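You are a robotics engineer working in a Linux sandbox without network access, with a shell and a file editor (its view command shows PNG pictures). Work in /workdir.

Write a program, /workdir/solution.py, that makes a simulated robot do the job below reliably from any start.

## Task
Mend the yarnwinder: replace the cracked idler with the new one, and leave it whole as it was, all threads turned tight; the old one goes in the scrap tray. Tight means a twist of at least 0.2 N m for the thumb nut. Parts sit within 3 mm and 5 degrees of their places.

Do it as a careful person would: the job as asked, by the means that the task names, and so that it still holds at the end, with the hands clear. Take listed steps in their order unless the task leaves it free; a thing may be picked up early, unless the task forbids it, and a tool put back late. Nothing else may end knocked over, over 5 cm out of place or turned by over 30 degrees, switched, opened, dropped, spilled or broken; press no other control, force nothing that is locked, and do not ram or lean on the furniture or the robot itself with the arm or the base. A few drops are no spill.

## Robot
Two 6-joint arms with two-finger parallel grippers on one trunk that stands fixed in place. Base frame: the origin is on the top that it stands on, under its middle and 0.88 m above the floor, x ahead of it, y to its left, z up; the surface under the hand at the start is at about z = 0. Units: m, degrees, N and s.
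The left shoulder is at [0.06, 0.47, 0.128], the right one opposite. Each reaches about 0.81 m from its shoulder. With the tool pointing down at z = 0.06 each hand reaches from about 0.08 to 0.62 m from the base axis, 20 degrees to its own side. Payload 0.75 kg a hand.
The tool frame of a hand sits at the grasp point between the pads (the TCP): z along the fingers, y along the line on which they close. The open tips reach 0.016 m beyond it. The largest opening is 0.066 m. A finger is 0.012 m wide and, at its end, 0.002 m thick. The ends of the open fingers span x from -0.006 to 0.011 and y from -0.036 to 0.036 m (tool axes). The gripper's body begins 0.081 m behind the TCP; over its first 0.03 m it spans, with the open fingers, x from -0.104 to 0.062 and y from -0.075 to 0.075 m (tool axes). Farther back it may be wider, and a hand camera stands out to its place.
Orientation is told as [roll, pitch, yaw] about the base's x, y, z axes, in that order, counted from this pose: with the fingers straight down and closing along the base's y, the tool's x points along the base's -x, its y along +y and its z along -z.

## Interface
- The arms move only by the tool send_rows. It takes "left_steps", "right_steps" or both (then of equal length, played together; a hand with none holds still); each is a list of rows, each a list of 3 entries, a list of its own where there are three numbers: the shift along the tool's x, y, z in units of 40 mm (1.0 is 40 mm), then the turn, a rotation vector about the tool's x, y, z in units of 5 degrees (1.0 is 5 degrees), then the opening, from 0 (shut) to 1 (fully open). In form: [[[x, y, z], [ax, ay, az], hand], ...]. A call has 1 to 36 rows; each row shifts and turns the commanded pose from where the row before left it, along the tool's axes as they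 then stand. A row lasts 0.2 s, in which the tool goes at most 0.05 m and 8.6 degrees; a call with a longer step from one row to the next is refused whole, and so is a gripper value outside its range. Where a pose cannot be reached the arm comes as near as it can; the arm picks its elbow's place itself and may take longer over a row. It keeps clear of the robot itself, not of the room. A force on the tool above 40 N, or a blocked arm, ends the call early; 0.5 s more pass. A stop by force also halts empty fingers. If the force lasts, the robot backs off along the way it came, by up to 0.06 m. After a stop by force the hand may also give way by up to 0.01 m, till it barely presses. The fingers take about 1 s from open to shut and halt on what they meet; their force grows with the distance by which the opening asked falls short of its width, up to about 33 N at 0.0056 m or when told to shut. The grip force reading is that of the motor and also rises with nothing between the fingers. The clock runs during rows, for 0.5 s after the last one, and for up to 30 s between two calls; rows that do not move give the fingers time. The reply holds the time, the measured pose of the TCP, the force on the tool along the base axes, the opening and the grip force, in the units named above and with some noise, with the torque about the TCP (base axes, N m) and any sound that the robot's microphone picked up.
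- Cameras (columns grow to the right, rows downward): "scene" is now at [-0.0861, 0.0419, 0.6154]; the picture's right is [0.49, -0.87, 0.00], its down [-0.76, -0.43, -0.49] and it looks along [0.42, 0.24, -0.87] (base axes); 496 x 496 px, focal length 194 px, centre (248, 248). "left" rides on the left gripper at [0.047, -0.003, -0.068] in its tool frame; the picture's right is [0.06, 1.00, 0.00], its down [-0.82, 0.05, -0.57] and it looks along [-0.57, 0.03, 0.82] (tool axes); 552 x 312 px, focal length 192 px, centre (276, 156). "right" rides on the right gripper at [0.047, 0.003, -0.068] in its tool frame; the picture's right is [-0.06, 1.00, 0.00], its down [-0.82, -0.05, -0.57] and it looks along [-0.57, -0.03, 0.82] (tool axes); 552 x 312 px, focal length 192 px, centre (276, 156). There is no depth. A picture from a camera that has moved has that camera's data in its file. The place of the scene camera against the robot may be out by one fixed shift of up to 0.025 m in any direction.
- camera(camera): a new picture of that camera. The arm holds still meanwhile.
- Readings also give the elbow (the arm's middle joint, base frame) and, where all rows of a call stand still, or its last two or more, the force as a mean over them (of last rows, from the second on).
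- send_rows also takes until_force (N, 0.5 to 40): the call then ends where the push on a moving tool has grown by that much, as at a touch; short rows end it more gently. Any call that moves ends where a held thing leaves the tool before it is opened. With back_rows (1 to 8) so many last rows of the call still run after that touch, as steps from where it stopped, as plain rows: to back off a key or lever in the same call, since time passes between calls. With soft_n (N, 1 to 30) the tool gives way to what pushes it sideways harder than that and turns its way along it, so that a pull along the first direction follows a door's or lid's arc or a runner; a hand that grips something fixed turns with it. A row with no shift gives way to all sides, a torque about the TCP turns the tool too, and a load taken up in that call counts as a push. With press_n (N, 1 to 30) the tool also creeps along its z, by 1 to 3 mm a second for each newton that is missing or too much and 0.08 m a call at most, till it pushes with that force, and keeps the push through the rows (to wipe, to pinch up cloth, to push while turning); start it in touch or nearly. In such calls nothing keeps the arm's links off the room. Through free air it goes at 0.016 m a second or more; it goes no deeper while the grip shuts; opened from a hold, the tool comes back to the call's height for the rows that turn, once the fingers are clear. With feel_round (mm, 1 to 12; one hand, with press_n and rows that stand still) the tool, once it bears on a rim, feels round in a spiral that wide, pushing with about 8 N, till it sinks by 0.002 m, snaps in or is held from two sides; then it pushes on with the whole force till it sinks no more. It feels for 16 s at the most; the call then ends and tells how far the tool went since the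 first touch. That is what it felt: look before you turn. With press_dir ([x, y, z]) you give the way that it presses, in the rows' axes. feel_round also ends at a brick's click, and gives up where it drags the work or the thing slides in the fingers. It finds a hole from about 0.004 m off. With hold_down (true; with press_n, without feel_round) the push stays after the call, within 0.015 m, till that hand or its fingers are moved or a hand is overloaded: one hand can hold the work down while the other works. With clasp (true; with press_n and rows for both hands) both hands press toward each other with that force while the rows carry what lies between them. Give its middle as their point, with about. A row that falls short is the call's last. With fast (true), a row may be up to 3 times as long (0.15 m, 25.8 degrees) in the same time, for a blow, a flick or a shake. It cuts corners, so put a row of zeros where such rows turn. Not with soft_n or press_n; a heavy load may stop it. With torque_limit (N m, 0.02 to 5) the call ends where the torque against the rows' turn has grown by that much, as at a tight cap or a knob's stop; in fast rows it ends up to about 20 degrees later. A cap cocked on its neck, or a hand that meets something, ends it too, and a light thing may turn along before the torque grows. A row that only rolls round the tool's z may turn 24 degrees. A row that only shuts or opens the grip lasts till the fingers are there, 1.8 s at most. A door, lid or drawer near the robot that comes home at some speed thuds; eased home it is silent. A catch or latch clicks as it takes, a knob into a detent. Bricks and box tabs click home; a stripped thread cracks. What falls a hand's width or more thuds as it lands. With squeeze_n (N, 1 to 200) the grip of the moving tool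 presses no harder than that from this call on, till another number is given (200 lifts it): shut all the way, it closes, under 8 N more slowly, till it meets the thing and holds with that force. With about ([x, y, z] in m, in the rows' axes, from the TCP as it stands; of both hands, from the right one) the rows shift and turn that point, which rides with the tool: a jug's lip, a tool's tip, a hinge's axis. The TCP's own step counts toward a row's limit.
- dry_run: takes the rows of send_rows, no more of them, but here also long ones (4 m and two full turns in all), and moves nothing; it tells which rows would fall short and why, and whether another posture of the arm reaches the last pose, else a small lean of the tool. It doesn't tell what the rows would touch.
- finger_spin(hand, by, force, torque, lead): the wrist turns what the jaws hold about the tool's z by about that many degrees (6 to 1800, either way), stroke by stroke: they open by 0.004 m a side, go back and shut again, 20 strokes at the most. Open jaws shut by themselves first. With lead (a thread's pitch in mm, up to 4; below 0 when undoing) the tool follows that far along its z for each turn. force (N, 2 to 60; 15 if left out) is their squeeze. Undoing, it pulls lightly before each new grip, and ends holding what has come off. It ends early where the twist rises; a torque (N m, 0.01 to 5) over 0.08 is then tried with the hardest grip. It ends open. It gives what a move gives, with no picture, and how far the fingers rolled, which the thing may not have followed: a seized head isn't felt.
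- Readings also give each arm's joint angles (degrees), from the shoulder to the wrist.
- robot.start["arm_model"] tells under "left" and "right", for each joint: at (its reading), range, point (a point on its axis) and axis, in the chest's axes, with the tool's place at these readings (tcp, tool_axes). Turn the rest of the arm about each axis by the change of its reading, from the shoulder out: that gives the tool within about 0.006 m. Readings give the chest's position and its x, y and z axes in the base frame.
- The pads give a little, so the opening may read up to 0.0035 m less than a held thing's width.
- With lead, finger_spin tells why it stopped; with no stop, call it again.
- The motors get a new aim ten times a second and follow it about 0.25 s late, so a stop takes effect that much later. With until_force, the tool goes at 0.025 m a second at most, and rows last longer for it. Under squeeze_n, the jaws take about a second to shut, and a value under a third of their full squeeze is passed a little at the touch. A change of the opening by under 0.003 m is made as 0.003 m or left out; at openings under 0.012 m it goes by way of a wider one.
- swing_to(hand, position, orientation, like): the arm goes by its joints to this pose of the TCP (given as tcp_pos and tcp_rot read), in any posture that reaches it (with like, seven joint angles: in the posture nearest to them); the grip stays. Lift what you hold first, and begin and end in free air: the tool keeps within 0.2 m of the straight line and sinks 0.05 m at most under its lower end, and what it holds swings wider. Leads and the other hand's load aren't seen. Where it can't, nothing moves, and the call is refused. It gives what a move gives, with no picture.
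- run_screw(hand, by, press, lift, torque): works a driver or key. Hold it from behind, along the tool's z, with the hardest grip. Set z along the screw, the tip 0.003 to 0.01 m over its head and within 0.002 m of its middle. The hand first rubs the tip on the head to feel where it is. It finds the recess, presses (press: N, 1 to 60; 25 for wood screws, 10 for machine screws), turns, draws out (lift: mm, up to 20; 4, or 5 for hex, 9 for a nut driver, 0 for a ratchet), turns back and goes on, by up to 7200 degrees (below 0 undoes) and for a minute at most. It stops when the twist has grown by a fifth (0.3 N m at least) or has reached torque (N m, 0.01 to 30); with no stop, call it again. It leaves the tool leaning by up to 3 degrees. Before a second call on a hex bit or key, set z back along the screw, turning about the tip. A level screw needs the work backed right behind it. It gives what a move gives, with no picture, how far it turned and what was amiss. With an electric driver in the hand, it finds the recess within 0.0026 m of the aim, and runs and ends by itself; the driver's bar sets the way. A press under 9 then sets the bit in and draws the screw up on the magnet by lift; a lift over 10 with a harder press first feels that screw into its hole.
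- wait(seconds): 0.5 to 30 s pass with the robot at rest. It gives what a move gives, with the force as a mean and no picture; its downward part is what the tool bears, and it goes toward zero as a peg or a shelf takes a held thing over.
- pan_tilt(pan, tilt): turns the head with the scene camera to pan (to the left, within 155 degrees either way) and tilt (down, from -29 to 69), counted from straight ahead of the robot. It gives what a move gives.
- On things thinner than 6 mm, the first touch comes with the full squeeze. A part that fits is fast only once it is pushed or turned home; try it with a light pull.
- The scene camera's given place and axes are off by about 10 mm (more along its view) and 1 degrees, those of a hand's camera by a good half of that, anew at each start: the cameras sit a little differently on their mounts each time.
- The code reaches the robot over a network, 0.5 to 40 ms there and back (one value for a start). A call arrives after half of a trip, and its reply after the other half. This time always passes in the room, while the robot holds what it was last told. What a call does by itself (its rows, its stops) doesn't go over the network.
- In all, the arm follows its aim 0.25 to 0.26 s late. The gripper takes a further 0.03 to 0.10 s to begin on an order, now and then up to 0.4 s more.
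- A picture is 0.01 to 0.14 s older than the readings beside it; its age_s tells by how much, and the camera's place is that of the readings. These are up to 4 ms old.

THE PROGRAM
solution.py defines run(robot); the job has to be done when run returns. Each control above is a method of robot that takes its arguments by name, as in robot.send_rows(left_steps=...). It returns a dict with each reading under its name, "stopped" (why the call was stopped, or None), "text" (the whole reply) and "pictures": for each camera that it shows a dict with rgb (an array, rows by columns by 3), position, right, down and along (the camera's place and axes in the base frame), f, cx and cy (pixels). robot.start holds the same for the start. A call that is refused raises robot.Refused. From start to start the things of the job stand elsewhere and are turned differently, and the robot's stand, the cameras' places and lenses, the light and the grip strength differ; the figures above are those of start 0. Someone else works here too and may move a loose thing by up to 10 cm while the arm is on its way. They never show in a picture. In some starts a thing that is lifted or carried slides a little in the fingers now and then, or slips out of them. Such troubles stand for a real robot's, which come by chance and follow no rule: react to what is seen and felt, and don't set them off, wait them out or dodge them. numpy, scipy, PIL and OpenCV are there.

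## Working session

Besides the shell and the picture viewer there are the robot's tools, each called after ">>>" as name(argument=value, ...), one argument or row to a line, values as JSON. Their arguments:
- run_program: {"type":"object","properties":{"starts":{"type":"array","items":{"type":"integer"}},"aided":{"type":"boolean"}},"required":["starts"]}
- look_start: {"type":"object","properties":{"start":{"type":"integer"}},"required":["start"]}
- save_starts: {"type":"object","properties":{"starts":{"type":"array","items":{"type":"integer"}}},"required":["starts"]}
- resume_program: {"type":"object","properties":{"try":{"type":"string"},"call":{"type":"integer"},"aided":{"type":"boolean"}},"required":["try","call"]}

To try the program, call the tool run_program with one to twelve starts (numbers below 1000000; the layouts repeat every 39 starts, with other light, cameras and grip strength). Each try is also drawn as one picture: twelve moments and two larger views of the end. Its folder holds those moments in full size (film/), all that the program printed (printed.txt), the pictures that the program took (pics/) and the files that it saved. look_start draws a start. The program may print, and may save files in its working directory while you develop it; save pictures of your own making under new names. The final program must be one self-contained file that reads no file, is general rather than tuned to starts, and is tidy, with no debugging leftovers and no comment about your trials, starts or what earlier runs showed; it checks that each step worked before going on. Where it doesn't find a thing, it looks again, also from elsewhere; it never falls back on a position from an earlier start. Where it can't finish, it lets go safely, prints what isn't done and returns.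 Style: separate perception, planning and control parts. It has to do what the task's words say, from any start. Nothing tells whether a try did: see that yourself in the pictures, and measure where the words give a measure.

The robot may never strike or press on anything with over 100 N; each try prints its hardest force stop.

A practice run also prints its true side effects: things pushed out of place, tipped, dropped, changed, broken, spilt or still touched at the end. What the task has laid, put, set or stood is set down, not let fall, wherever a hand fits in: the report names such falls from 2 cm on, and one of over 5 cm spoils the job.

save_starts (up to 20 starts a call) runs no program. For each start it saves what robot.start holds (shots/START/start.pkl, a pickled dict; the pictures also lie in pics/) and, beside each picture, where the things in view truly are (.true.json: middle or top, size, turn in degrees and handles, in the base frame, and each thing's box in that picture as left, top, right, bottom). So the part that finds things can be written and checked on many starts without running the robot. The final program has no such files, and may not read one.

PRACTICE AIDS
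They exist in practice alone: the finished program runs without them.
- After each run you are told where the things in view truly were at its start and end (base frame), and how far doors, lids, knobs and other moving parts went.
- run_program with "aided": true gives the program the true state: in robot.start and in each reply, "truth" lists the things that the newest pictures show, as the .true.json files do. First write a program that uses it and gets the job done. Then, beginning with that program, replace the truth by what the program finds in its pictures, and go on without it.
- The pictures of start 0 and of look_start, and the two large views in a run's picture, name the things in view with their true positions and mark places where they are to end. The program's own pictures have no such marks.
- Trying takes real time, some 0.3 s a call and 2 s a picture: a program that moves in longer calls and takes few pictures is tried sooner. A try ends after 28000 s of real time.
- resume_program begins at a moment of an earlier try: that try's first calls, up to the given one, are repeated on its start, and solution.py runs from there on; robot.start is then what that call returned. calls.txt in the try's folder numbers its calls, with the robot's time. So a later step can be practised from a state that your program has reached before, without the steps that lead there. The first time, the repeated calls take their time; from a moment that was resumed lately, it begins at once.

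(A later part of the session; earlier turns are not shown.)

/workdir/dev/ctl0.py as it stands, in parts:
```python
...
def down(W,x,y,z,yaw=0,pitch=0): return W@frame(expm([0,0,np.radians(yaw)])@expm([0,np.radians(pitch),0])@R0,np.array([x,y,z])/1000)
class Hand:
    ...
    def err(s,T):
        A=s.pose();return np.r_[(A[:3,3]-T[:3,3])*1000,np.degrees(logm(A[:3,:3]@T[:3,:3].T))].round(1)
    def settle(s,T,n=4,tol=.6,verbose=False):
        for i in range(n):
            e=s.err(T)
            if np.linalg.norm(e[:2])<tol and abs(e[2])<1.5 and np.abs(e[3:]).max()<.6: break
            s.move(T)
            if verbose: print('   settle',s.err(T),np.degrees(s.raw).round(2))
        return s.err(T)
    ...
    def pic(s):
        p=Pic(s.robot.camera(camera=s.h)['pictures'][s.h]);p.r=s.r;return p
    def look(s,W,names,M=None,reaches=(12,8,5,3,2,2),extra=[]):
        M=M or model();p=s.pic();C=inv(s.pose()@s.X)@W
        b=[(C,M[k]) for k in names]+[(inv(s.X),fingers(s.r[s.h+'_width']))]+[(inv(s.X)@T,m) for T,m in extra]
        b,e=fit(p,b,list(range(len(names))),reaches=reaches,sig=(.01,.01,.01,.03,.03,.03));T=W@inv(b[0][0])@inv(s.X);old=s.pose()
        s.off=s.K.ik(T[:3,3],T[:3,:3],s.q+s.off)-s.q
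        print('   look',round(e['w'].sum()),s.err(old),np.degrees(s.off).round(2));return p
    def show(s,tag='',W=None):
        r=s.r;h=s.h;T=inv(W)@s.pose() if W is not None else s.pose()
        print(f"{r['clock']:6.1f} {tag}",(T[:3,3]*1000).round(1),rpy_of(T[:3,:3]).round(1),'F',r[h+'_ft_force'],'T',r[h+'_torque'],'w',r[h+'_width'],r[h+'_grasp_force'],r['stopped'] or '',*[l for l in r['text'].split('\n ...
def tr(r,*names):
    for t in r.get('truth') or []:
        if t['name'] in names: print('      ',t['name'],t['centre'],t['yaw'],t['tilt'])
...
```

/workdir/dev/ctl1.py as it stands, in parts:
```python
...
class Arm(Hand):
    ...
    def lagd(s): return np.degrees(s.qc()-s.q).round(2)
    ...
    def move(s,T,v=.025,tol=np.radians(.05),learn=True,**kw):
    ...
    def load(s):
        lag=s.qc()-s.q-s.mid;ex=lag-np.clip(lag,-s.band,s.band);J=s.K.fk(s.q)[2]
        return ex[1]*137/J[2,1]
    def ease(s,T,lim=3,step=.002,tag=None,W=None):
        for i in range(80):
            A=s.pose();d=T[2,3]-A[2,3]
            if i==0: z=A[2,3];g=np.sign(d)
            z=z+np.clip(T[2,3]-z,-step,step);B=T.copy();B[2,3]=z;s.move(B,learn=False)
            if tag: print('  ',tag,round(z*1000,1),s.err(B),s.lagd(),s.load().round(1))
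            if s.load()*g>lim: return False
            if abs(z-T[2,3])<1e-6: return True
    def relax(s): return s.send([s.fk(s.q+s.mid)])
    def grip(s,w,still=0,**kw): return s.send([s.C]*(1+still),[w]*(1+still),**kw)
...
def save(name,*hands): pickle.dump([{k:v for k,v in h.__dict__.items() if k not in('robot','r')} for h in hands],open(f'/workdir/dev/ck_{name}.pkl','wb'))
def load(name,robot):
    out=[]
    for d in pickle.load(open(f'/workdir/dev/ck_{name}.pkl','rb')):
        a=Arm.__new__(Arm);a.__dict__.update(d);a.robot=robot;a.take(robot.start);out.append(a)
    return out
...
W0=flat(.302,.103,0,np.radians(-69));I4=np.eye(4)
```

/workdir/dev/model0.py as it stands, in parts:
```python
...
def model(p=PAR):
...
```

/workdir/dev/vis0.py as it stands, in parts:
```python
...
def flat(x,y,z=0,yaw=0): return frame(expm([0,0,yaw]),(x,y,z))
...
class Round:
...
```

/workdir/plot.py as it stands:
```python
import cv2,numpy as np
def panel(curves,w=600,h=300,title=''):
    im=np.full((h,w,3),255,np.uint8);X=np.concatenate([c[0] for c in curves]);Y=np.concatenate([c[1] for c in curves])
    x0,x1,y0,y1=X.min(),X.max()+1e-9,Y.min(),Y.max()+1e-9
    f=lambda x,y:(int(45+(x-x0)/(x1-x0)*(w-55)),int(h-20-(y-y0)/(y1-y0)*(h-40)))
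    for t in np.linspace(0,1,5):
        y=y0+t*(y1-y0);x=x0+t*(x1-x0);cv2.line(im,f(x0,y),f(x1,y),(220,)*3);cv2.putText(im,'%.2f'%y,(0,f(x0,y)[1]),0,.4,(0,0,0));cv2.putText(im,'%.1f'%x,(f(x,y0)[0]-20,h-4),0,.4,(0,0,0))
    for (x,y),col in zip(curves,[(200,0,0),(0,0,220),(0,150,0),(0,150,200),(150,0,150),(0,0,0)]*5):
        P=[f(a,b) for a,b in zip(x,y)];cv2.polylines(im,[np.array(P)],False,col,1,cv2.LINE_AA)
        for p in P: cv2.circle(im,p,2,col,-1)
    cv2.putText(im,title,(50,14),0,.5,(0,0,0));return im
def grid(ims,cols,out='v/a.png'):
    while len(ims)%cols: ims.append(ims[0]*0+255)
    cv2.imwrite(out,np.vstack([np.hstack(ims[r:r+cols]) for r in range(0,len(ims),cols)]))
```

>>> resume_program(
  try="016_start0",
  call=84,
  aided=true,
)

```text
start 0: the program ran to its end; ended at 467 s after 290 calls; force stops 0; side effects: mend cover is still touched; picture: runs/018_start0/film.png
truly, at the start (base frame, m): yarnwinder base middle [0.306, 0.093, 0.059], turned -69.0 degrees; drive wheel middle [0.282, 0.155, 0.043], turned -69.0 degrees; new idler middle [0.215, 0.28, 0.008], turned -80.0 degrees; wheel cover middle [0.3, 0.108, 0.051], turned -69.0 degrees; thumb nut middle [0.302, 0.103, 0.062], turned -69.0 degrees; winder crank middle [0.274, 0.176, 0.087], turned -69.0 degrees; winding cone middle [0.319, 0.06, 0.099], turned -69.0 degrees; cracked idler middle [0.302, 0.103, 0.035], turned -69.0 degrees; scrap tray top [0.348, 0.327, 0.004], turned -82.0 degrees; scrap tray middle [0.348, 0.327, 0.014], turned -82.0 degrees; bag sealer plug middle [0.393, -0.57, 0.085], turned -90.0 degrees; stapler arm middle [0.25, 0.499, 0.041], turned to -0.0 degrees (shut 0.0, open 9.0); paste pot middle [0.51, 0.4, 0.015], turned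 -90.0 degrees; stapler middle [0.25, 0.5, 0.016], turned -90.0 degrees; mount board card middle [0.45, 0.52, 0.002], turned -90.0 degrees; kitchen scale tare button middle [0.214, -0.425, 0.019], slid to -0.0 (shut 0.0, open 0.002)
truly, at the end (base frame, m): yarnwinder base middle [0.306, 0.094, 0.059], turned -69.0 degrees; drive wheel middle [0.284, 0.153, 0.111], turned -69.0 degrees; spindle wheel middle [0.32, 0.058, 0.115], turned -69.0 degrees; new idler middle [0.215, 0.28, 0.008], turned -80.0 degrees; wheel cover middle [0.301, 0.107, 0.122], turned -69.0 degrees; thumb nut middle [0.154, 0.182, 0.007], turned 81.0 degrees; winder crank middle [0.276, 0.176, 0.154], turned -69.0 degrees; winding cone middle [0.32, 0.06, 0.171], turned -69.0 degrees; cracked idler middle [0.302, 0.103, 0.035], turned -69.0 degrees; scrap tray top [0.348, 0.327, 0.004], turned -82.0 degrees; carded fat quarter middle [0.25, -0.14, 0.008], turned 0.0 degrees; yarnwinder leaflet middle [0.53, 0.145, 0.133], turned -90.0 degrees; rolled tape measure middle [0.39, -0.15, 0.009], turned 90.0 degrees; scrap tray middle [0.348, 0.327, 0.014], turned -82.0 degrees; button blank middle [0.566, -0.103, 0.009], turned 90.0 degrees; kitchen scale middle [0.3, -0.37, 0.009], turned -90.0 degrees
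truly, parts that move: stapler arm turns from 0 (shut) to 9 (open) degrees: -0 at the start, -0 to -0 on the way, -0 at the end; kitchen scale tare button slides from 0 (shut) to 2 (open) mm: -0 at the start, -0 to -0 on the way, -0 at the end
```

```bash
cd /workdir && python3 -c "
from plot import *
r=np.load('runs/018_start0/rec.npy');t=np.arange(len(r))
grid([panel([(t,r[:,j]-r[0,j]),(t,r[:,6+j]-r[0,6+j]),(t,r[:,12+j]-r[0,12+j])],w=1600,h=250,title=f'J{j+1}') for j in range(6)],1)"
```

```text
(no output)
```

View /workdir/v/a.png

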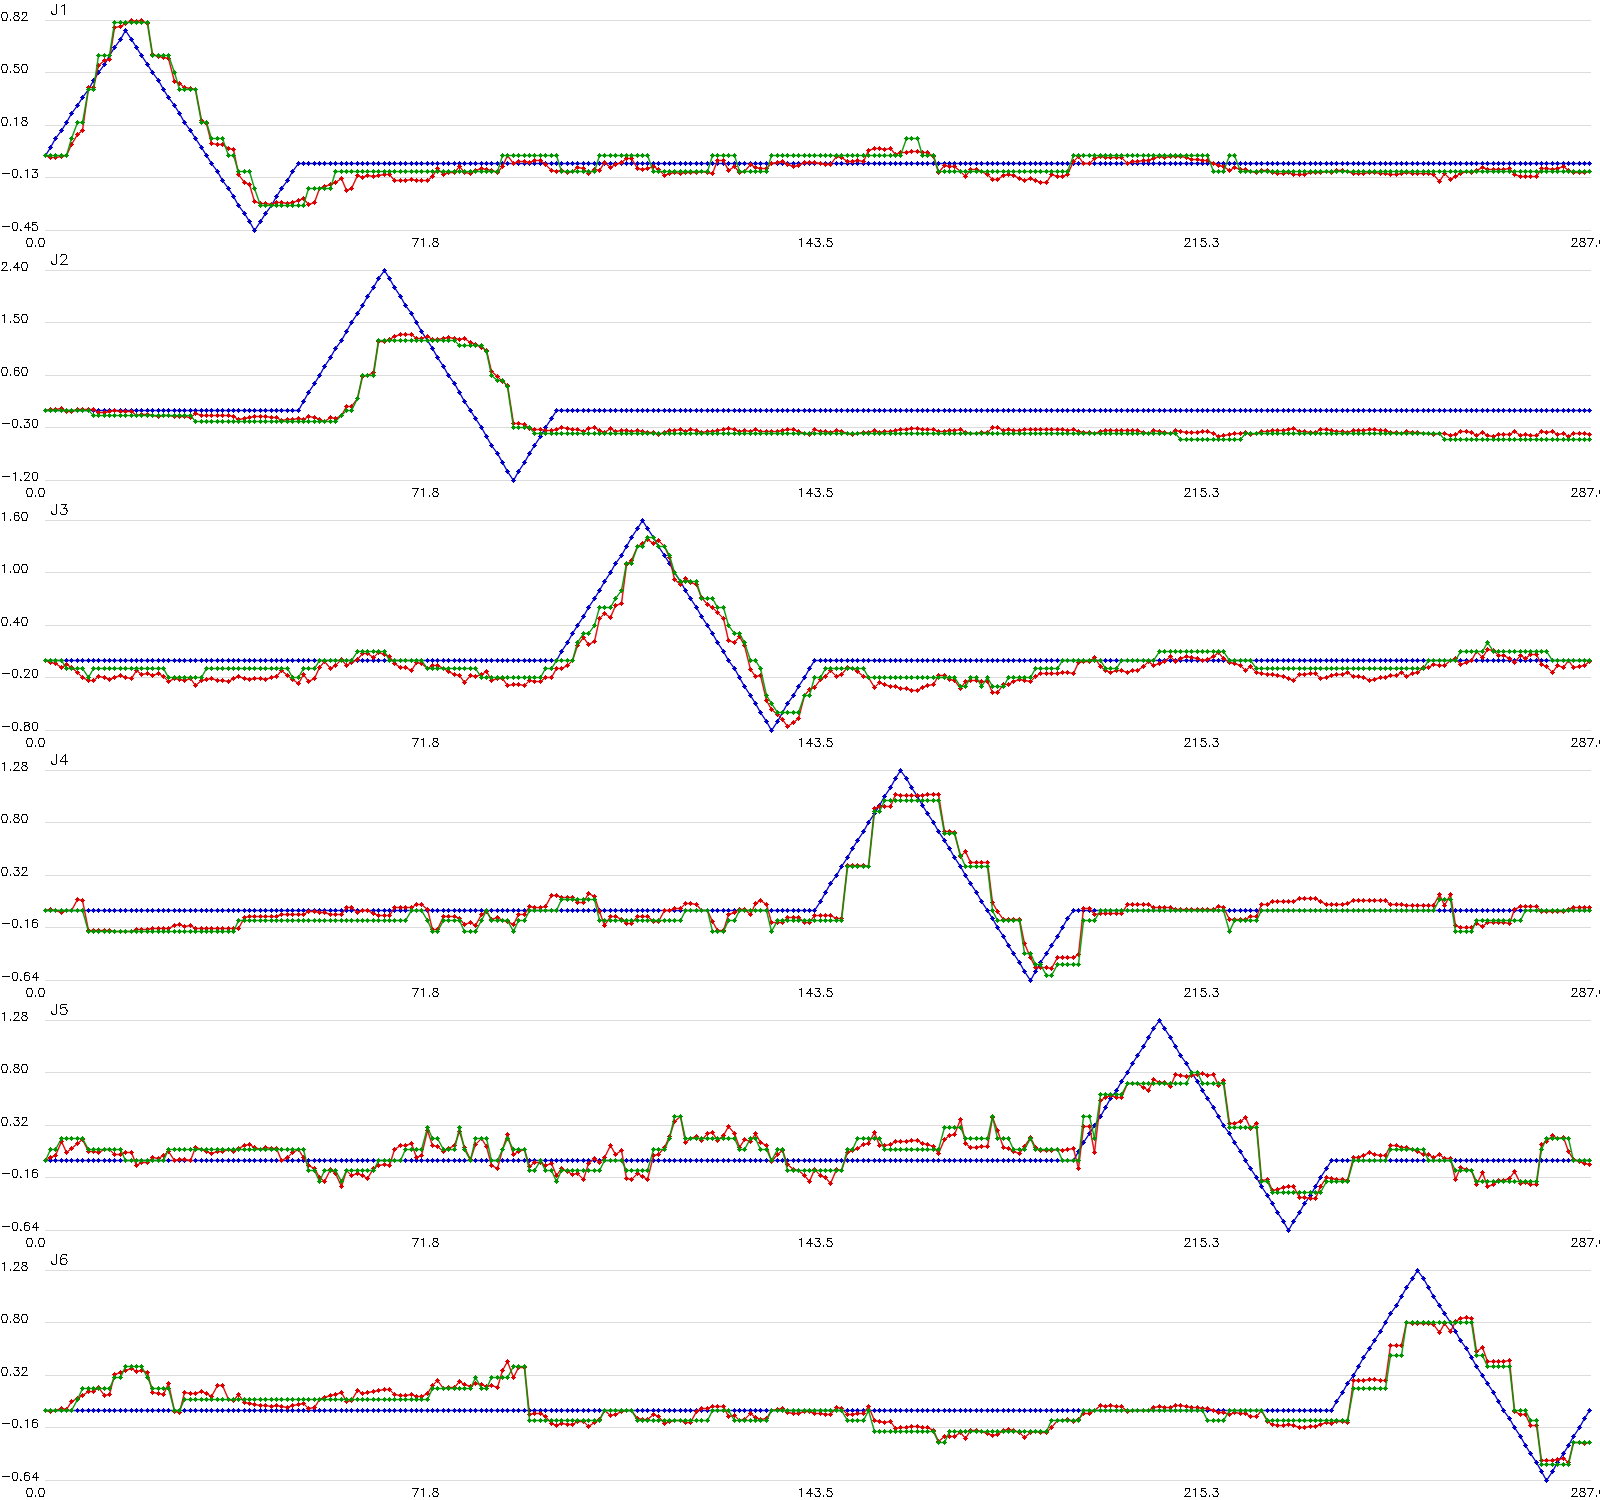

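```bash
cd /workdir && cat > solution.py <<'E'
import sys; sys.path.insert(0,'/workdir/dev')
from ctl1 import *
NAMES=('scrap tray','yarnwinder base','wheel cover','drive wheel','spindle wheel','cracked idler','new idler')
@wrap
def run(robot):
    a,b=load('d',robot);W=W0@flat(-.001,0);Y=flat(.348,.327,0,np.radians(-82))
    cam=lambda:tr(robot.camera(camera='left'),*NAMES)
    a.move(down(W,0,0,190));a.move(down(Y,-10,0,190));a.move(down(Y,-10,0,100));a.pic();a.settle(down(Y,-10,0,100),tol=1)
    for z in range(84,50,-4):
        T=down(Y,-10,0,z);a.move(T,v=.002,learn=z>70);print(z,a.err(T),a.lagd())
    cam();a.relax();a.grip(1,3);a.mid=np.radians([0,-1.1,-.25,0,-.05,0]);a.move(down(Y,-10,0,100),v=.01);a.move(down(Y,-10,0,190));cam();robot.camera(camera='right')
    M=model();M['base']=M['base'][:3]+[Round(0,(27,43),27,'old','knob')]
    a.move(down(W,-30,0,190));a.look(W,['base'],M);a.move(down(W,0,0,100));a.look(W,['base'],M)
    T=down(W,0,0,46);a.move(T,v=.01);a.settle(T,tol=.8);a.look(W,['base'],M);a.grip(0,3);a.show('shut',W)
    for z in range(50,98,6):
        T=down(W,0,0,z);a.move(T,v=.002);print(z,a.err(T),a.lagd())
    a.move(down(W,0,0,140));a.move(down(I4,130,60,140,-69));a.move(down(I4,130,60,30,-69));a.ease(down(I4,130,60,10,-69),lim=2,step=.004);a.relax();a.grip(1,2);a.move(down(I4,130,60,70,-69));cam()
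    a.move(down(I4,130,60,140,-69));a.move(down(W,-30,0,140));a.pic();a.move(down(W,0,0,70));a.pic();a.move(down(W,-55,0,70));a.pic();a.move(down(W,0,0,140));cam()
    save('e',a,b);print('calls',len(robot.log)-1)
E
```

```text
(no output)
```

>>> resume_program(
  try="016_start0",
  call=84,
  aided=true,
)

```text
start 0: the program crashed; ended at 274 s after 15 calls; force stops 0; side effects: mend cover is still touched; picture: runs/019_start0/film.png
truly, at the start (base frame, m): yarnwinder base middle [0.306, 0.093, 0.059], turned -69.0 degrees; drive wheel middle [0.282, 0.155, 0.043], turned -69.0 degrees; new idler middle [0.215, 0.28, 0.008], turned -80.0 degrees; wheel cover middle [0.3, 0.108, 0.051], turned -69.0 degrees; thumb nut middle [0.302, 0.103, 0.062], turned -69.0 degrees; winder crank middle [0.274, 0.176, 0.087], turned -69.0 degrees; winding cone middle [0.319, 0.06, 0.099], turned -69.0 degrees; cracked idler middle [0.302, 0.103, 0.035], turned -69.0 degrees; scrap tray top [0.348, 0.327, 0.004], turned -82.0 degrees; scrap tray middle [0.348, 0.327, 0.014], turned -82.0 degrees; bag sealer plug middle [0.393, -0.57, 0.085], turned -90.0 degrees; stapler arm middle [0.25, 0.499, 0.041], turned to -0.0 degrees (shut 0.0, open 9.0); paste pot middle [0.51, 0.4, 0.015], turned -90.0 degrees; stapler middle [0.25, 0.5, 0.016], turned -90.0 degrees; mount board card middle [0.45, 0.52, 0.002], turned -90.0 degrees; kitchen scale tare button middle [0.214, -0.425, 0.019], slid to -0.0 (shut 0.0, open 0.002)
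truly, at the end (base frame, m): yarnwinder base middle [0.306, 0.094, 0.059], turned -69.0 degrees; drive wheel middle [0.341, 0.387, 0.044], turned -83.0 degrees; spindle wheel middle [0.355, 0.287, 0.044], turned -82.0 degrees; new idler middle [0.215, 0.28, 0.008], turned -80.0 degrees; wheel cover middle [0.349, 0.34, 0.049], turned -82.0 degrees; thumb nut middle [0.154, 0.182, 0.007], turned 81.0 degrees; winder crank middle [0.338, 0.41, 0.088], turned -83.0 degrees; winding cone middle [0.355, 0.29, 0.1], turned -82.0 degrees; cracked idler middle [0.302, 0.103, 0.035], turned -69.0 degrees; scrap tray top [0.348, 0.327, 0.004], turned -82.0 degrees; scrap tray middle [0.348, 0.327, 0.014], turned -82.0 degrees; carded fat quarter middle [0.25, -0.14, 0.008], turned 0.0 degrees; paste pot middle [0.51, 0.4, 0.015], turned -90.0 degrees; stapler middle [0.25, 0.5, 0.016], turned -90.0 degrees; stapler arm middle [0.25, 0.499, 0.041], turned to -0.0 degrees (shut 0.0, open 9.0); mount board card middle [0.45, 0.52, 0.002], turned -90.0 degrees
truly, parts that move: stapler arm turns from 0 (shut) to 9 (open) degrees: -0 at the start, -0 to -0 on the way, -0 at the end; kitchen scale tare button slides from 0 (shut) to 2 (open) mm: -0 at the start, -0 to -0 on the way, -0 at the end
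84 [-0.1 -0.2  1.5 -0.2 -0.4  0.1] [-0.04 -0.03 -0.16  0.1  -0.06  0.02]
80 [-0.1 -0.1 -1.2  0.1  0.1  0.1] [-0.06 -0.38 -0.14  0.07 -0.13 -0.28]
76 [ 0.2 -0.1  0.1  0.1  0.1 -0.1] [-0.15 -0.4   0.05  0.17 -0.42 -0.09]
72 [-0.5  0.  -0.1  0.1  0.1 -0.1] [-0.03 -0.31 -0.02  0.01 -0.36  0.07]
68 [-0.8  0.3  1.3 -0.  -0.1  0.2] [-0.02  0.05 -0.16  0.02 -0.35 -0.08]
64 [-1.2  0.5  1.3 -0.1 -0.1  0.2] [ 0.01  0.13 -0.26 -0.02 -0.32 -0.28]
60 [-0.5  0.7  0.9 -0.1 -0.3  0.3] [ 0.04  0.08 -0.3   0.07 -0.07 -0.35]
56 [ 0.4  0.4  2.5 -0.2 -0.5  0.2] [ 0.06  0.24 -0.14  0.19 -0.16 -0.31]
52 [ 0.6 -0.2  5.8 -0.2 -0.7  0.2] [ 0.1   0.67  0.07  0.21 -0.58 -0.39]
       yarnwinder base [0.306, 0.094, 0.059] -69.0 0
       drive wheel [0.341, 0.387, 0.044] -83.0 1
       spindle wheel [0.355, 0.287, 0.044] -82.0 3
       new idler [0.215, 0.28, 0.008] -80.0 0
       wheel cover [0.349, 0.34, 0.049] -82.0 1
       cracked idler [0.302, 0.103, 0.035] -69.0 0
Traceback (most recent call last):
  File "/workdir/dev/ctl0.py", line 59, in run
    try: main(robot)
         ~~~~^^^^^^^
  File "solution.py", line 11, in run
    cam();a.relax();a.grip(1,3);a.mid=np.radians([0,-1.1,-.25,0,-.05,0]);a.move(down(Y,-10,0,100),v=.01);a.move(down(Y,-10,0,190));cam();robot.camera(camera='right')
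    ~~~^^
  File "solution.py", line 7, in <lambda>
    cam=lambda:tr(robot.camera(camera='left'),*NAMES)
               ~~^^^^^^^^^^^^^^^^^^^^^^^^^^^^^^^^^^^^
  File "/workdir/dev/ctl0.py", line 51, in tr
    if t['name'] in names: print('      ',t['name'],t['centre'],t['yaw'],t['tilt'])
                                                    ~^^^^^^^^^^
KeyError: 'centre'
```

```bash
cd /workdir && head -26 runs/019_start0/printed.txt; ls runs/019_start0/pics | grep png | tr '\n' ' '; python3 mont.py 019 -r 1 -s 1.0 -c 3 -o v/a.png
```

```text
84 [-0.1 -0.2  1.5 -0.2 -0.4  0.1] [-0.04 -0.03 -0.16  0.1  -0.06  0.02]
80 [-0.1 -0.1 -1.2  0.1  0.1  0.1] [-0.06 -0.38 -0.14  0.07 -0.13 -0.28]
76 [ 0.2 -0.1  0.1  0.1  0.1 -0.1] [-0.15 -0.4   0.05  0.17 -0.42 -0.09]
72 [-0.5  0.  -0.1  0.1  0.1 -0.1] [-0.03 -0.31 -0.02  0.01 -0.36  0.07]
68 [-0.8  0.3  1.3 -0.  -0.1  0.2] [-0.02  0.05 -0.16  0.02 -0.35 -0.08]
64 [-1.2  0.5  1.3 -0.1 -0.1  0.2] [ 0.01  0.13 -0.26 -0.02 -0.32 -0.28]
60 [-0.5  0.7  0.9 -0.1 -0.3  0.3] [ 0.04  0.08 -0.3   0.07 -0.07 -0.35]
56 [ 0.4  0.4  2.5 -0.2 -0.5  0.2] [ 0.06  0.24 -0.14  0.19 -0.16 -0.31]
52 [ 0.6 -0.2  5.8 -0.2 -0.7  0.2] [ 0.1   0.67  0.07  0.21 -0.58 -0.39]
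       yarnwinder base [0.306, 0.094, 0.059] -69.0 0
       drive wheel [0.341, 0.387, 0.044] -83.0 1
       spindle wheel [0.355, 0.287, 0.044] -82.0 3
       new idler [0.215, 0.28, 0.008] -80.0 0
       wheel cover [0.349, 0.34, 0.049] -82.0 1
       cracked idler [0.302, 0.103, 0.035] -69.0 0
Traceback (most recent call last):
  File "/workdir/dev/ctl0.py", line 59, in run
    try: main(robot)
         ~~~~^^^^^^^
  File "solution.py", line 11, in run
    cam();a.relax();a.grip(1,3);a.mid=np.radians([0,-1.1,-.25,0,-.05,0]);a.move(down(Y,-10,0,100),v=.01);a.move(down(Y,-10,0,190));cam();robot.camera(camera='right')
    ~~~^^
112_right.png 116_left.png 128_left.png Traceback (most recent call last):
  File "/workdir/mont.py", line 21, in <module>
    mont(fs,a.c,a.s,a.r,[int(x) for x in a.crop.split(',')] if a.crop else None,a.o)
    ~~~~^^^^^^^^^^^^^^^^^^^^^^^^^^^^^^^^^^^^^^^^^^^^^^^^^^^^^^^^^^^^^^^^^^^^^^^^^^^^
  File "/workdir/mont.py", line 11, in mont
    h=max(i.shape[0] for i in ims);w=max(i.shape[1] for i in ims)
ValueError: max() iterable argument is empty
```

View /workdir/v/a.png

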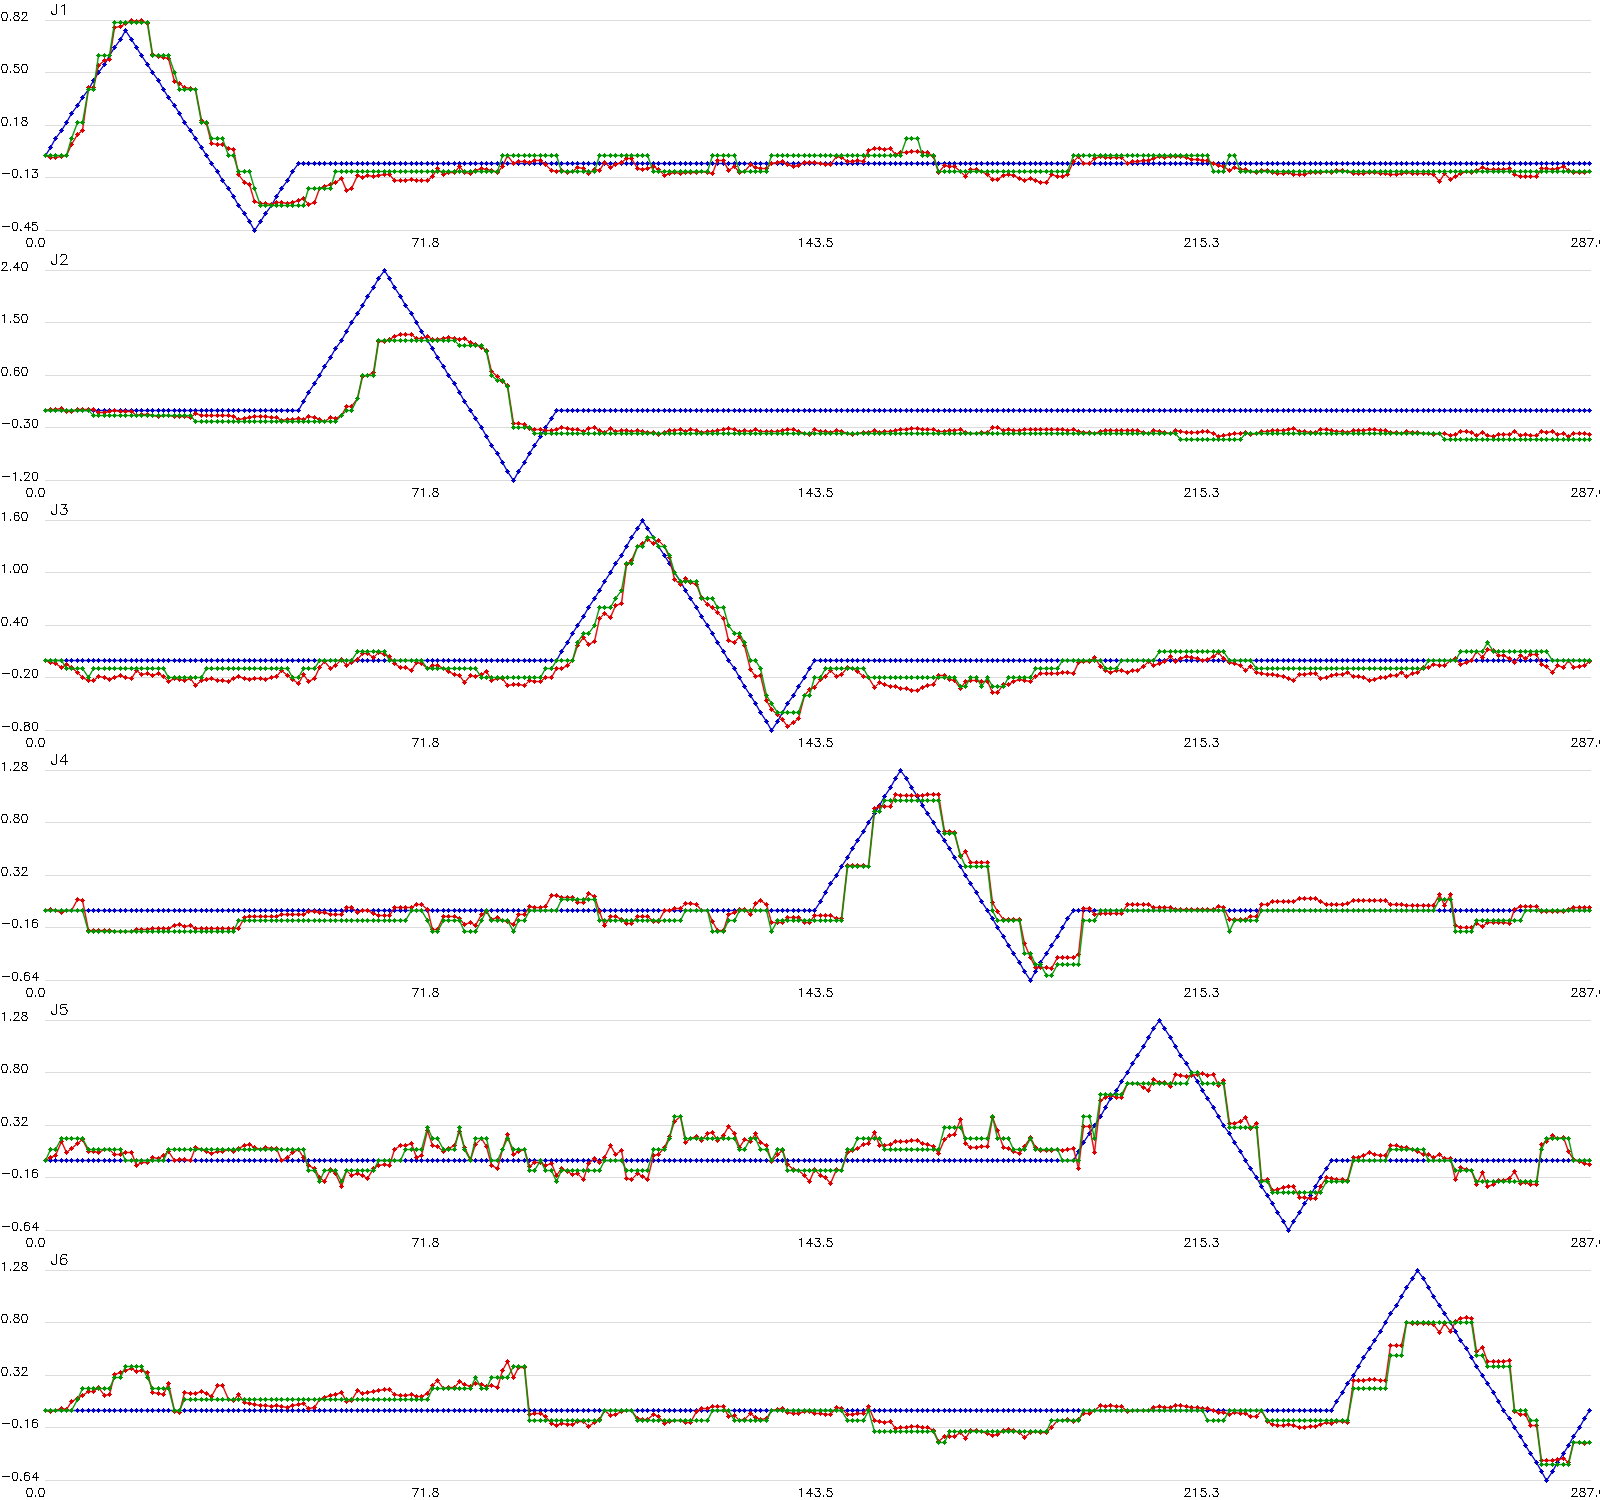

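```bash
cd /workdir && sed -i "s/if t\['name'\] in names: print/if t['name'] in names and 'centre' in t: print/" dev/ctl0.py && sed -i 's/;print(z,a.err(T),a.lagd())//' solution.py
```

```text
(no output)
```

>>> resume_program(
  try="016_start0",
  call=84,
  aided=true,
)

```text
start 0: the program ran to its end; ended at 314 s after 55 calls; force stops 0; side effects: none; picture: runs/020_start0/film.png
truly, at the start (base frame, m): yarnwinder base middle [0.306, 0.093, 0.059], turned -69.0 degrees; drive wheel middle [0.282, 0.155, 0.043], turned -69.0 degrees; new idler middle [0.215, 0.28, 0.008], turned -80.0 degrees; wheel cover middle [0.3, 0.108, 0.051], turned -69.0 degrees; thumb nut middle [0.302, 0.103, 0.062], turned -69.0 degrees; winder crank middle [0.274, 0.176, 0.087], turned -69.0 degrees; winding cone middle [0.319, 0.06, 0.099], turned -69.0 degrees; cracked idler middle [0.302, 0.103, 0.035], turned -69.0 degrees; scrap tray top [0.348, 0.327, 0.004], turned -82.0 degrees; scrap tray middle [0.348, 0.327, 0.014], turned -82.0 degrees; bag sealer plug middle [0.393, -0.57, 0.085], turned -90.0 degrees; stapler arm middle [0.25, 0.499, 0.041], turned to -0.0 degrees (shut 0.0, open 9.0); paste pot middle [0.51, 0.4, 0.015], turned -90.0 degrees; stapler middle [0.25, 0.5, 0.016], turned -90.0 degrees; mount board card middle [0.45, 0.52, 0.002], turned -90.0 degrees; kitchen scale tare button middle [0.214, -0.425, 0.019], slid to -0.0 (shut 0.0, open 0.002)
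truly, at the end (base frame, m): yarnwinder base middle [0.306, 0.094, 0.059], turned -69.0 degrees; drive wheel middle [0.344, 0.4, 0.041], turned -87.0 degrees; spindle wheel middle [0.357, 0.3, 0.042], turned -85.0 degrees; new idler middle [0.215, 0.28, 0.008], turned -80.0 degrees; wheel cover middle [0.351, 0.353, 0.049], turned -83.0 degrees; thumb nut middle [0.154, 0.182, 0.007], turned 81.0 degrees; winder crank middle [0.342, 0.428, 0.082], turned -87.0 degrees; winding cone middle [0.356, 0.307, 0.098], turned -85.0 degrees; cracked idler middle [0.133, 0.053, 0.008], turned -68.0 degrees; scrap tray top [0.348, 0.327, 0.004], turned -82.0 degrees; carded fat quarter middle [0.25, -0.14, 0.008], turned 0.0 degrees; yarnwinder leaflet middle [0.53, 0.145, 0.133], turned -90.0 degrees; rolled tape measure middle [0.39, -0.15, 0.009], turned 90.0 degrees; scrap tray middle [0.348, 0.327, 0.014], turned -82.0 degrees; button blank middle [0.566, -0.103, 0.009], turned 90.0 degrees; kitchen scale middle [0.3, -0.37, 0.009], turned -90.0 degrees
truly, parts that move: stapler arm turns from 0 (shut) to 9 (open) degrees: -0 at the start, -0 to -0 on the way, -0 at the end; kitchen scale tare button slides from 0 (shut) to 2 (open) mm: -0 at the start, -0 to -0 on the way, -0 at the end
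       yarnwinder base [0.306, 0.094, 0.059] -69.0 0
       drive wheel [0.343, 0.387, 0.044] -83.0 0
       spindle wheel [0.357, 0.287, 0.044] -82.0 1
       new idler [0.215, 0.28, 0.008] -80.0 0
       wheel cover [0.351, 0.339, 0.048] -82.0 1
       cracked idler [0.302, 0.103, 0.035] -69.0 0
       scrap tray [0.348, 0.327, 0.014] -82.0 0
       yarnwinder base [0.306, 0.094, 0.059] -69.0 0
       drive wheel [0.344, 0.4, 0.041] -86.0 8
       spindle wheel [0.357, 0.3, 0.042] -85.0 7
       new idler [0.215, 0.28, 0.008] -80.0 0
       wheel cover [0.35, 0.352, 0.049] -83.0 1
       cracked idler [0.302, 0.103, 0.035] -69.0 0
       scrap tray [0.348, 0.327, 0.014] -82.0 0
   look 208 [ 1.3 -0.7  0.8 -0.1  0.7 -0.2] [ 0.41  0.94 -1.05 -3.55  2.2  -0.07]
   look 152 [-1.4  0.4  2.2  0.3  0.4  0.3] [ 0.46  0.88 -1.4  -3.38  3.04  0.2 ]
   look 124 [-0.6  0.9 -0.5  0.3  0.6  0.4] [ 0.27  1.08 -1.62 -2.94  3.64  0.21]
 287.9 shut [-0.9 -0.1 45.5] [-0.4  0.5  0.5] F [3.1, -2.7, 0.7] T [-0.1, -0.2, -0.04] w 0.0488 31.8 
       yarnwinder base [0.306, 0.094, 0.059] -69.0 0
       drive wheel [0.344, 0.4, 0.041] -87.0 8
       spindle wheel [0.357, 0.3, 0.042] -85.0 7
       new idler [0.215, 0.28, 0.008] -80.0 0
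       wheel cover [0.351, 0.353, 0.049] -83.0 1
       cracked idler [0.133, 0.053, 0.008] -68.0 0
       scrap tray [0.348, 0.327, 0.014] -82.0 0
       yarnwinder base [0.306, 0.094, 0.059] -69.0 0
       drive wheel [0.344, 0.4, 0.041] -87.0 8
       spindle wheel [0.357, 0.3, 0.042] -85.0 7
       new idler [0.215, 0.28, 0.008] -80.0 0
       wheel cover [0.351, 0.353, 0.049] -83.0 1
       cracked idler [0.133, 0.053, 0.008] -68.0 0
       scrap tray [0.348, 0.327, 0.014] -82.0 0
calls 55
```

```bash
cd /workdir && rm v/a.png; sed -i 's/\*.png.))\[3:\]/*.png'"'"'))/' mont.py; python3 mont.py 020 -r 1 -s 1.0 -c 3 -o v/a.png
```

```text
(no output)
```

View /workdir/v/a.png

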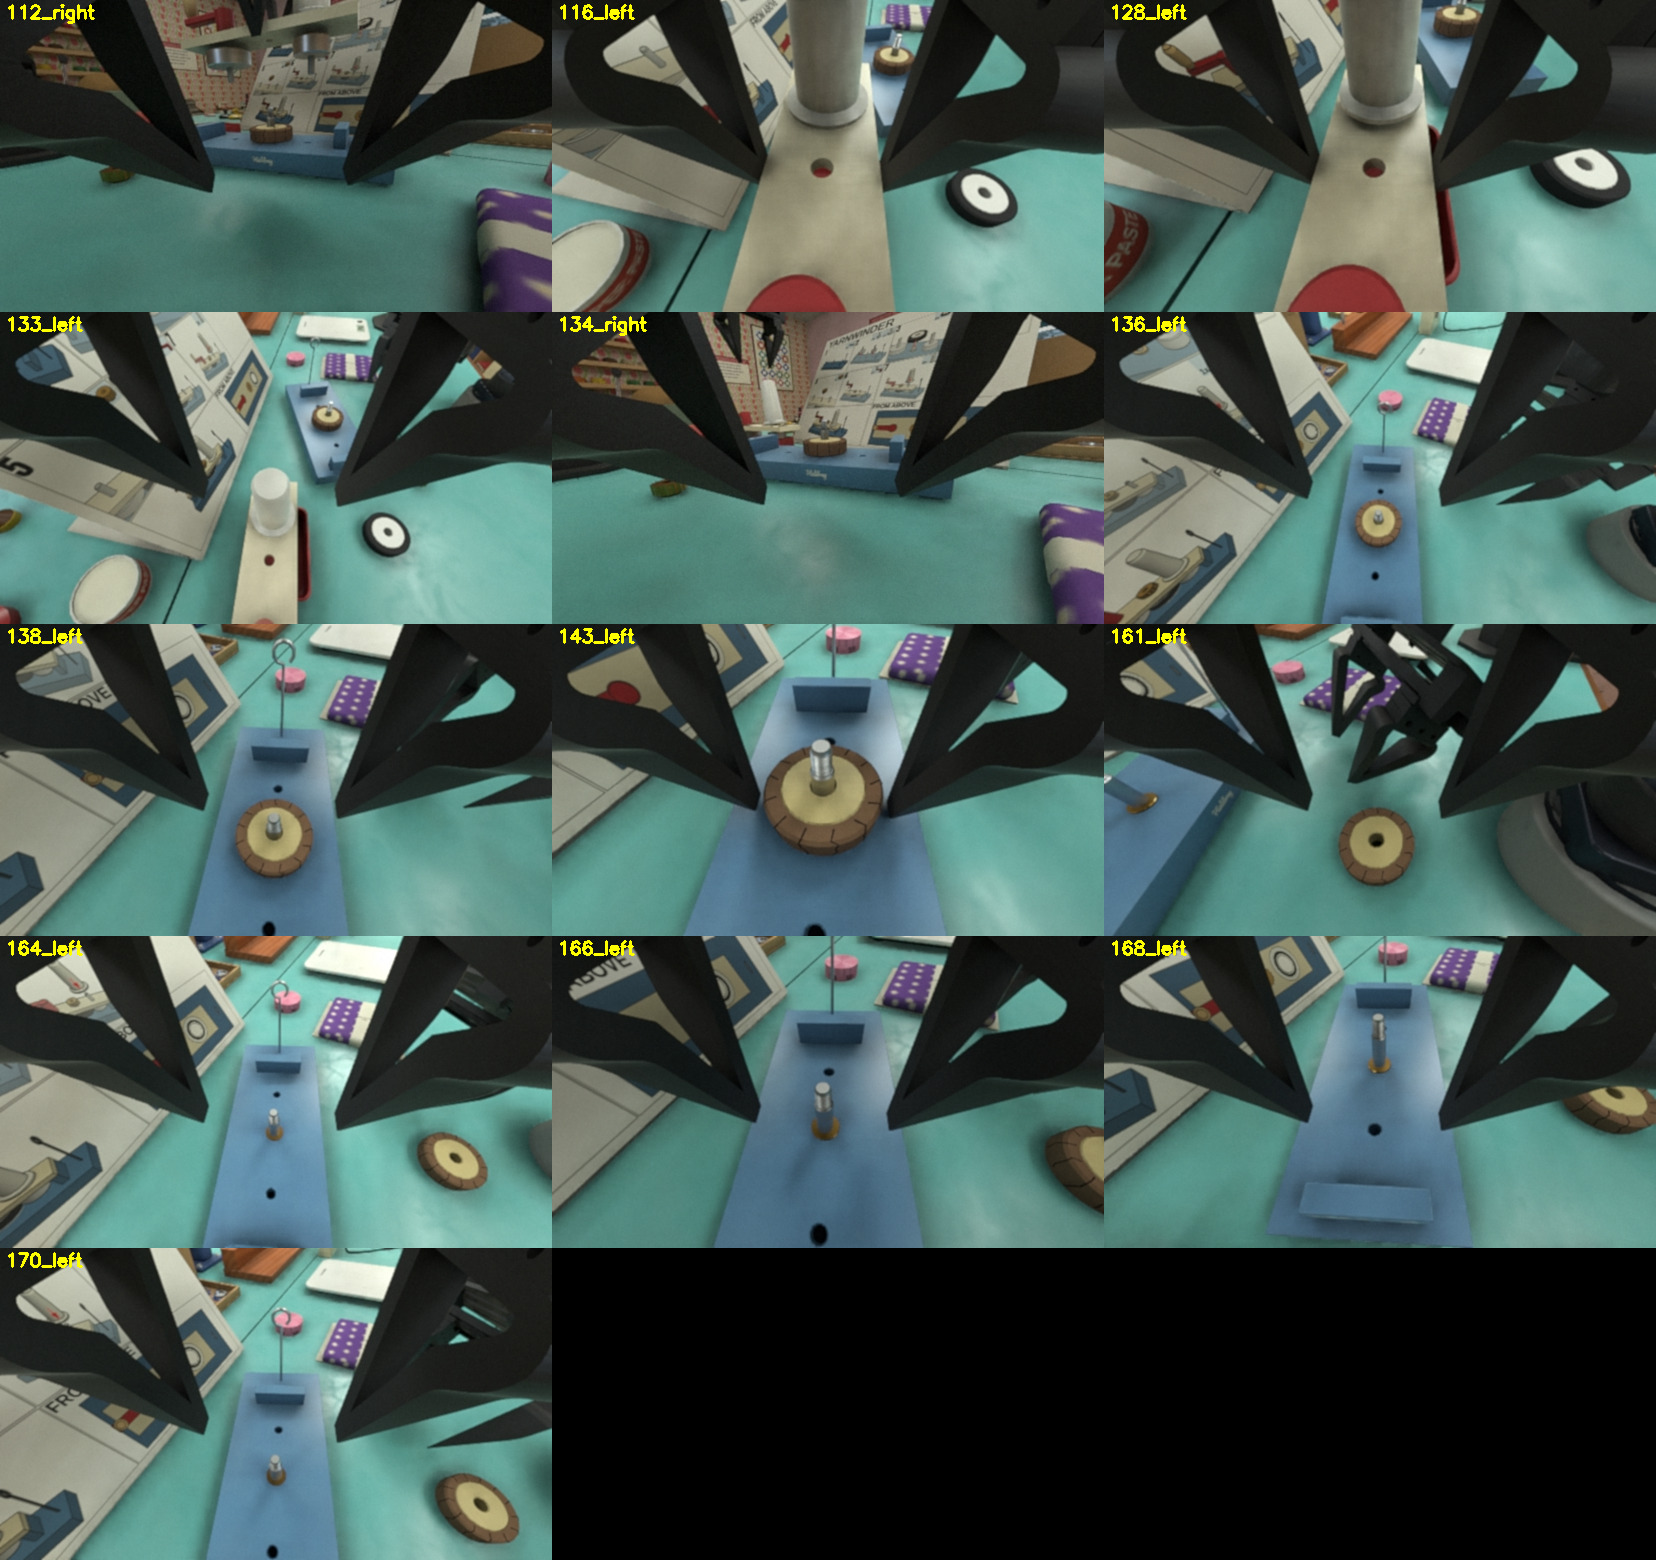

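```bash
cd /workdir && cat > solution.py <<'E'
import sys; sys.path.insert(0,'/workdir/dev')
from ctl1 import *
@wrap
def run(robot):
    a,b=load('d',robot);W=W0@flat(-.001,0);Y=flat(.348,.327,0,np.radians(8));free=np.radians([0,-1.1,-.25,0,-.05,0]);held=a.mid.copy()
    def cam(tag):
        r=robot.camera(camera='left');t={t['name']:t for t in r['truth'] if 'centre' in t}
        print(tag,*[f"{n[:5]} {(app(inv(Y),t[n]['centre'])*1000).round()} {t[n]['yaw']:.0f} t{t[n]['tilt']}" for n in ('wheel cover','drive wheel','spindle wheel','winding cone','winder crank','scrap tray') if n in t]);return t
    a.move(down(W,0,0,190));a.move(down(Y,0,0,190));g=0
    for dx,dy,dyaw in [(0,0,0),(-3,3,3),(3,-3,-3),(-6,0,0)]:
        P=lambda z:down(Y,dx+g,dy,z,dyaw)
        a.move(P(100));a.settle(P(100),tol=1)
        for z in range(84,50,-4): a.move(P(z),v=.002,learn=z>70)
        cam(f'{dx} held');a.relax();a.grip(1,3);a.mid=free.copy();a.move(P(100),v=.01);a.move(P(130));cam('  free');robot.wait(seconds=30);robot.wait(seconds=30);t=cam('  60 s')['wheel cover']
        U=flat(*t['centre'][:2],0,np.radians(t['yaw']));g=-12;z0=t['centre'][2]*1000+11
        a.move(down(U,5.5+g,0,z0),v=.01);a.settle(down(U,5.5+g,0,z0),tol=1);a.grip(0,3);a.mid=held.copy()
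        for z in (5,10,20,40): a.move(down(U,5.5+g,0,z0+z),v=.004)
        cam('  lifted')
E
```

```text
(no output)
```

>>> resume_program(
  try="016_start0",
  call=84,
  aided=true,
)

```text
start 0: the program ran to its end; ended at 616 s after 119 calls; force stops 0; side effects: mend cover is still touched; picture: runs/021_start0/film.png
truly, at the start (base frame, m): yarnwinder base middle [0.306, 0.093, 0.059], turned -69.0 degrees; drive wheel middle [0.282, 0.155, 0.043], turned -69.0 degrees; new idler middle [0.215, 0.28, 0.008], turned -80.0 degrees; wheel cover middle [0.3, 0.108, 0.051], turned -69.0 degrees; thumb nut middle [0.302, 0.103, 0.062], turned -69.0 degrees; winder crank middle [0.274, 0.176, 0.087], turned -69.0 degrees; winding cone middle [0.319, 0.06, 0.099], turned -69.0 degrees; cracked idler middle [0.302, 0.103, 0.035], turned -69.0 degrees; scrap tray top [0.348, 0.327, 0.004], turned -82.0 degrees; scrap tray middle [0.348, 0.327, 0.014], turned -82.0 degrees; bag sealer plug middle [0.393, -0.57, 0.085], turned -90.0 degrees; stapler arm middle [0.25, 0.499, 0.041], turned to -0.0 degrees (shut 0.0, open 9.0); paste pot middle [0.51, 0.4, 0.015], turned -90.0 degrees; stapler middle [0.25, 0.5, 0.016], turned -90.0 degrees; mount board card middle [0.45, 0.52, 0.002], turned -90.0 degrees; kitchen scale tare button middle [0.214, -0.425, 0.019], slid to -0.0 (shut 0.0, open 0.002)
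truly, at the end (base frame, m): yarnwinder base middle [0.306, 0.094, 0.059], turned -69.0 degrees; drive wheel middle [0.279, 0.343, 0.094], turned -34.0 degrees; spindle wheel middle [0.378, 0.321, 0.097], turned -8.0 degrees; new idler middle [0.215, 0.28, 0.008], turned -80.0 degrees; wheel cover middle [0.329, 0.34, 0.096], turned -13.0 degrees; thumb nut middle [0.154, 0.182, 0.007], turned 81.0 degrees; winder crank middle [0.283, 0.389, 0.077], turned -34.0 degrees; winding cone middle [0.391, 0.376, 0.089], turned -8.0 degrees; cracked idler middle [0.302, 0.103, 0.035], turned -69.0 degrees; scrap tray top [0.344, 0.325, 0.004], turned -87.0 degrees; scrap tray middle [0.344, 0.325, 0.014], turned -87.0 degrees; carded fat quarter middle [0.25, -0.14, 0.008], turned 0.0 degrees; stapler arm middle [0.25, 0.499, 0.041], turned to -0.0 degrees (shut 0.0, open 9.0); stapler middle [0.25, 0.5, 0.016], turned -90.0 degrees; mount board card middle [0.45, 0.52, 0.002], turned -90.0 degrees; rolled tape measure middle [0.39, -0.15, 0.009], turned 90.0 degrees
truly, parts that move: stapler arm turns from 0 (shut) to 9 (open) degrees: -0 at the start, -0 to -0 on the way, -0 at the end; kitchen scale tare button slides from 0 (shut) to 2 (open) mm: -0 at the start, -0 to -0 on the way, -0 at the end
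scrap [-1.  0. 14.] -82 t0
  60 s wheel [-14.  -9.  50.] 12 t2 drive [-62. -12.  40.] 20 t10 spind [39. -5. 45.] 9 t9 windi [ 30.  -6. 100.] 9 t9 winde [-91. -17.  79.] 20 t10 scrap [-1.  0. 14.] -82 t0
  lifted wheel [-14. -14.  91.] 12 t3 drive [-63. -17.  79.] 19 t3 spind [ 39. -12.  84.] 6 t3 windi [ 36. -10. 140.] 6 t3 winde [-88. -21. 122.] 19 t3 scrap [-2. -2. 14.] -82 t0
-3 held wheel [-6. -3. 49.] 11 t1 drive [-55.  -5.  43.] 22 t1 spind [45. -0. 43.] 4 t5 windi [49.  0. 99.] 4 t5 winde [-78. -11.  87.] 22 t1 scrap [-2. -2. 14.] -82 t0
  free wheel [-17.  -4.  50.] 10 t3 drive [-63.  -5.  40.] 21 t11 spind [37. -1. 45.] 2 t8 windi [ 30.  -1. 100.] 2 t8 winde [-93. -10.  79.] 21 t11 scrap [-2. -2. 14.] -81 t0
  60 s wheel [-17.  -4.  50.] 10 t3 drive [-63.  -5.  40.] 20 t11 spind [37. -1. 45.] 2 t8 windi [ 29.  -2. 100.] 2 t8 winde [-93. -10.  79.] 20 t11 scrap [-2. -2. 14.] -81 t0
  lifted wheel [-16.  -9.  90.] 10 t3 drive [-65.  -9.  78.] 20 t3 spind [37. -6. 83.] -3 t3 windi [ 34.  -7. 139.] -3 t3 winde [-90. -14. 120.] 20 t3 scrap [-4. -2. 14.] -82 t0
3 held wheel [ 1. -8. 48.] 5 t1 drive [-48.  -6.  44.] 16 t0 spind [ 52. -11.  42.] -8 t7 windi [ 59. -11.  98.] -8 t7 winde [-71.  -9.  88.] 16 t0 scrap [-2. -3. 14.] -81 t0
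  free wheel [ 1. -9. 49.] 5 t0 drive [-48.  -6.  44.] 16 t1 spind [ 52. -11.  42.] -8 t7 windi [ 59. -11.  98.] -8 t7 winde [-72. -10.  87.] 16 t1 scrap [-2. -3. 14.] -81 t0
  60 s wheel [ 1. -9. 49.] 5 t0 drive [-48.  -6.  44.] 16 t1 spind [ 52. -11.  42.] -8 t7 windi [ 59. -11.  98.] -8 t7 winde [-72. -10.  87.] 16 t1 scrap [-2. -3. 14.] -81 t0
  lifted wheel [  3. -15.  91.] 6 t1 drive [-46. -13.  81.] 18 t1 spind [ 56. -17.  81.] -9 t1 windi [ 56. -16. 137.] -9 t1 winde [-69. -17. 125.] 18 t1 scrap [-1. -3. 14.] -81 t0
-6 held wheel [-7. -6. 49.] 9 t1 drive [-55.  -6.  43.] 24 t2 spind [44. -5. 43.] -7 t5 windi [49. -5. 99.] -7 t5 winde [-79. -13.  87.] 24 t2 scrap [-1. -3. 14.] -81 t0
  free wheel [-17.  -3.  50.] 5 t2 drive [-64.  -0.  40.] 19 t11 spind [38. -5. 45.] -7 t8 windi [ 30.  -5. 100.] -7 t8 winde [-93.  -4.  79.] 19 t11 scrap [-1. -3. 14.] -81 t0
  60 s wheel [-15.  19.  50.] -13 t4 drive [-60.  37.  41.] -4 t10 spind [35.  2. 45.] -17 t9 windi [ 26.   2. 100.] -17 t9 winde [-90.  42.  80.] -4 t10 scrap [-5.  1. 14.] -86 t0
  lifted wheel [-17.  16.  96.] -13 t91 drive [-66.  25.  94.] -34 t84 spind [ 29. -10.  97.] -8 t98 windi [49. 43. 89.] -8 t98 winde [-56.  70.  77.] -34 t84 scrap [-4. -1. 14.] -87 t0
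```

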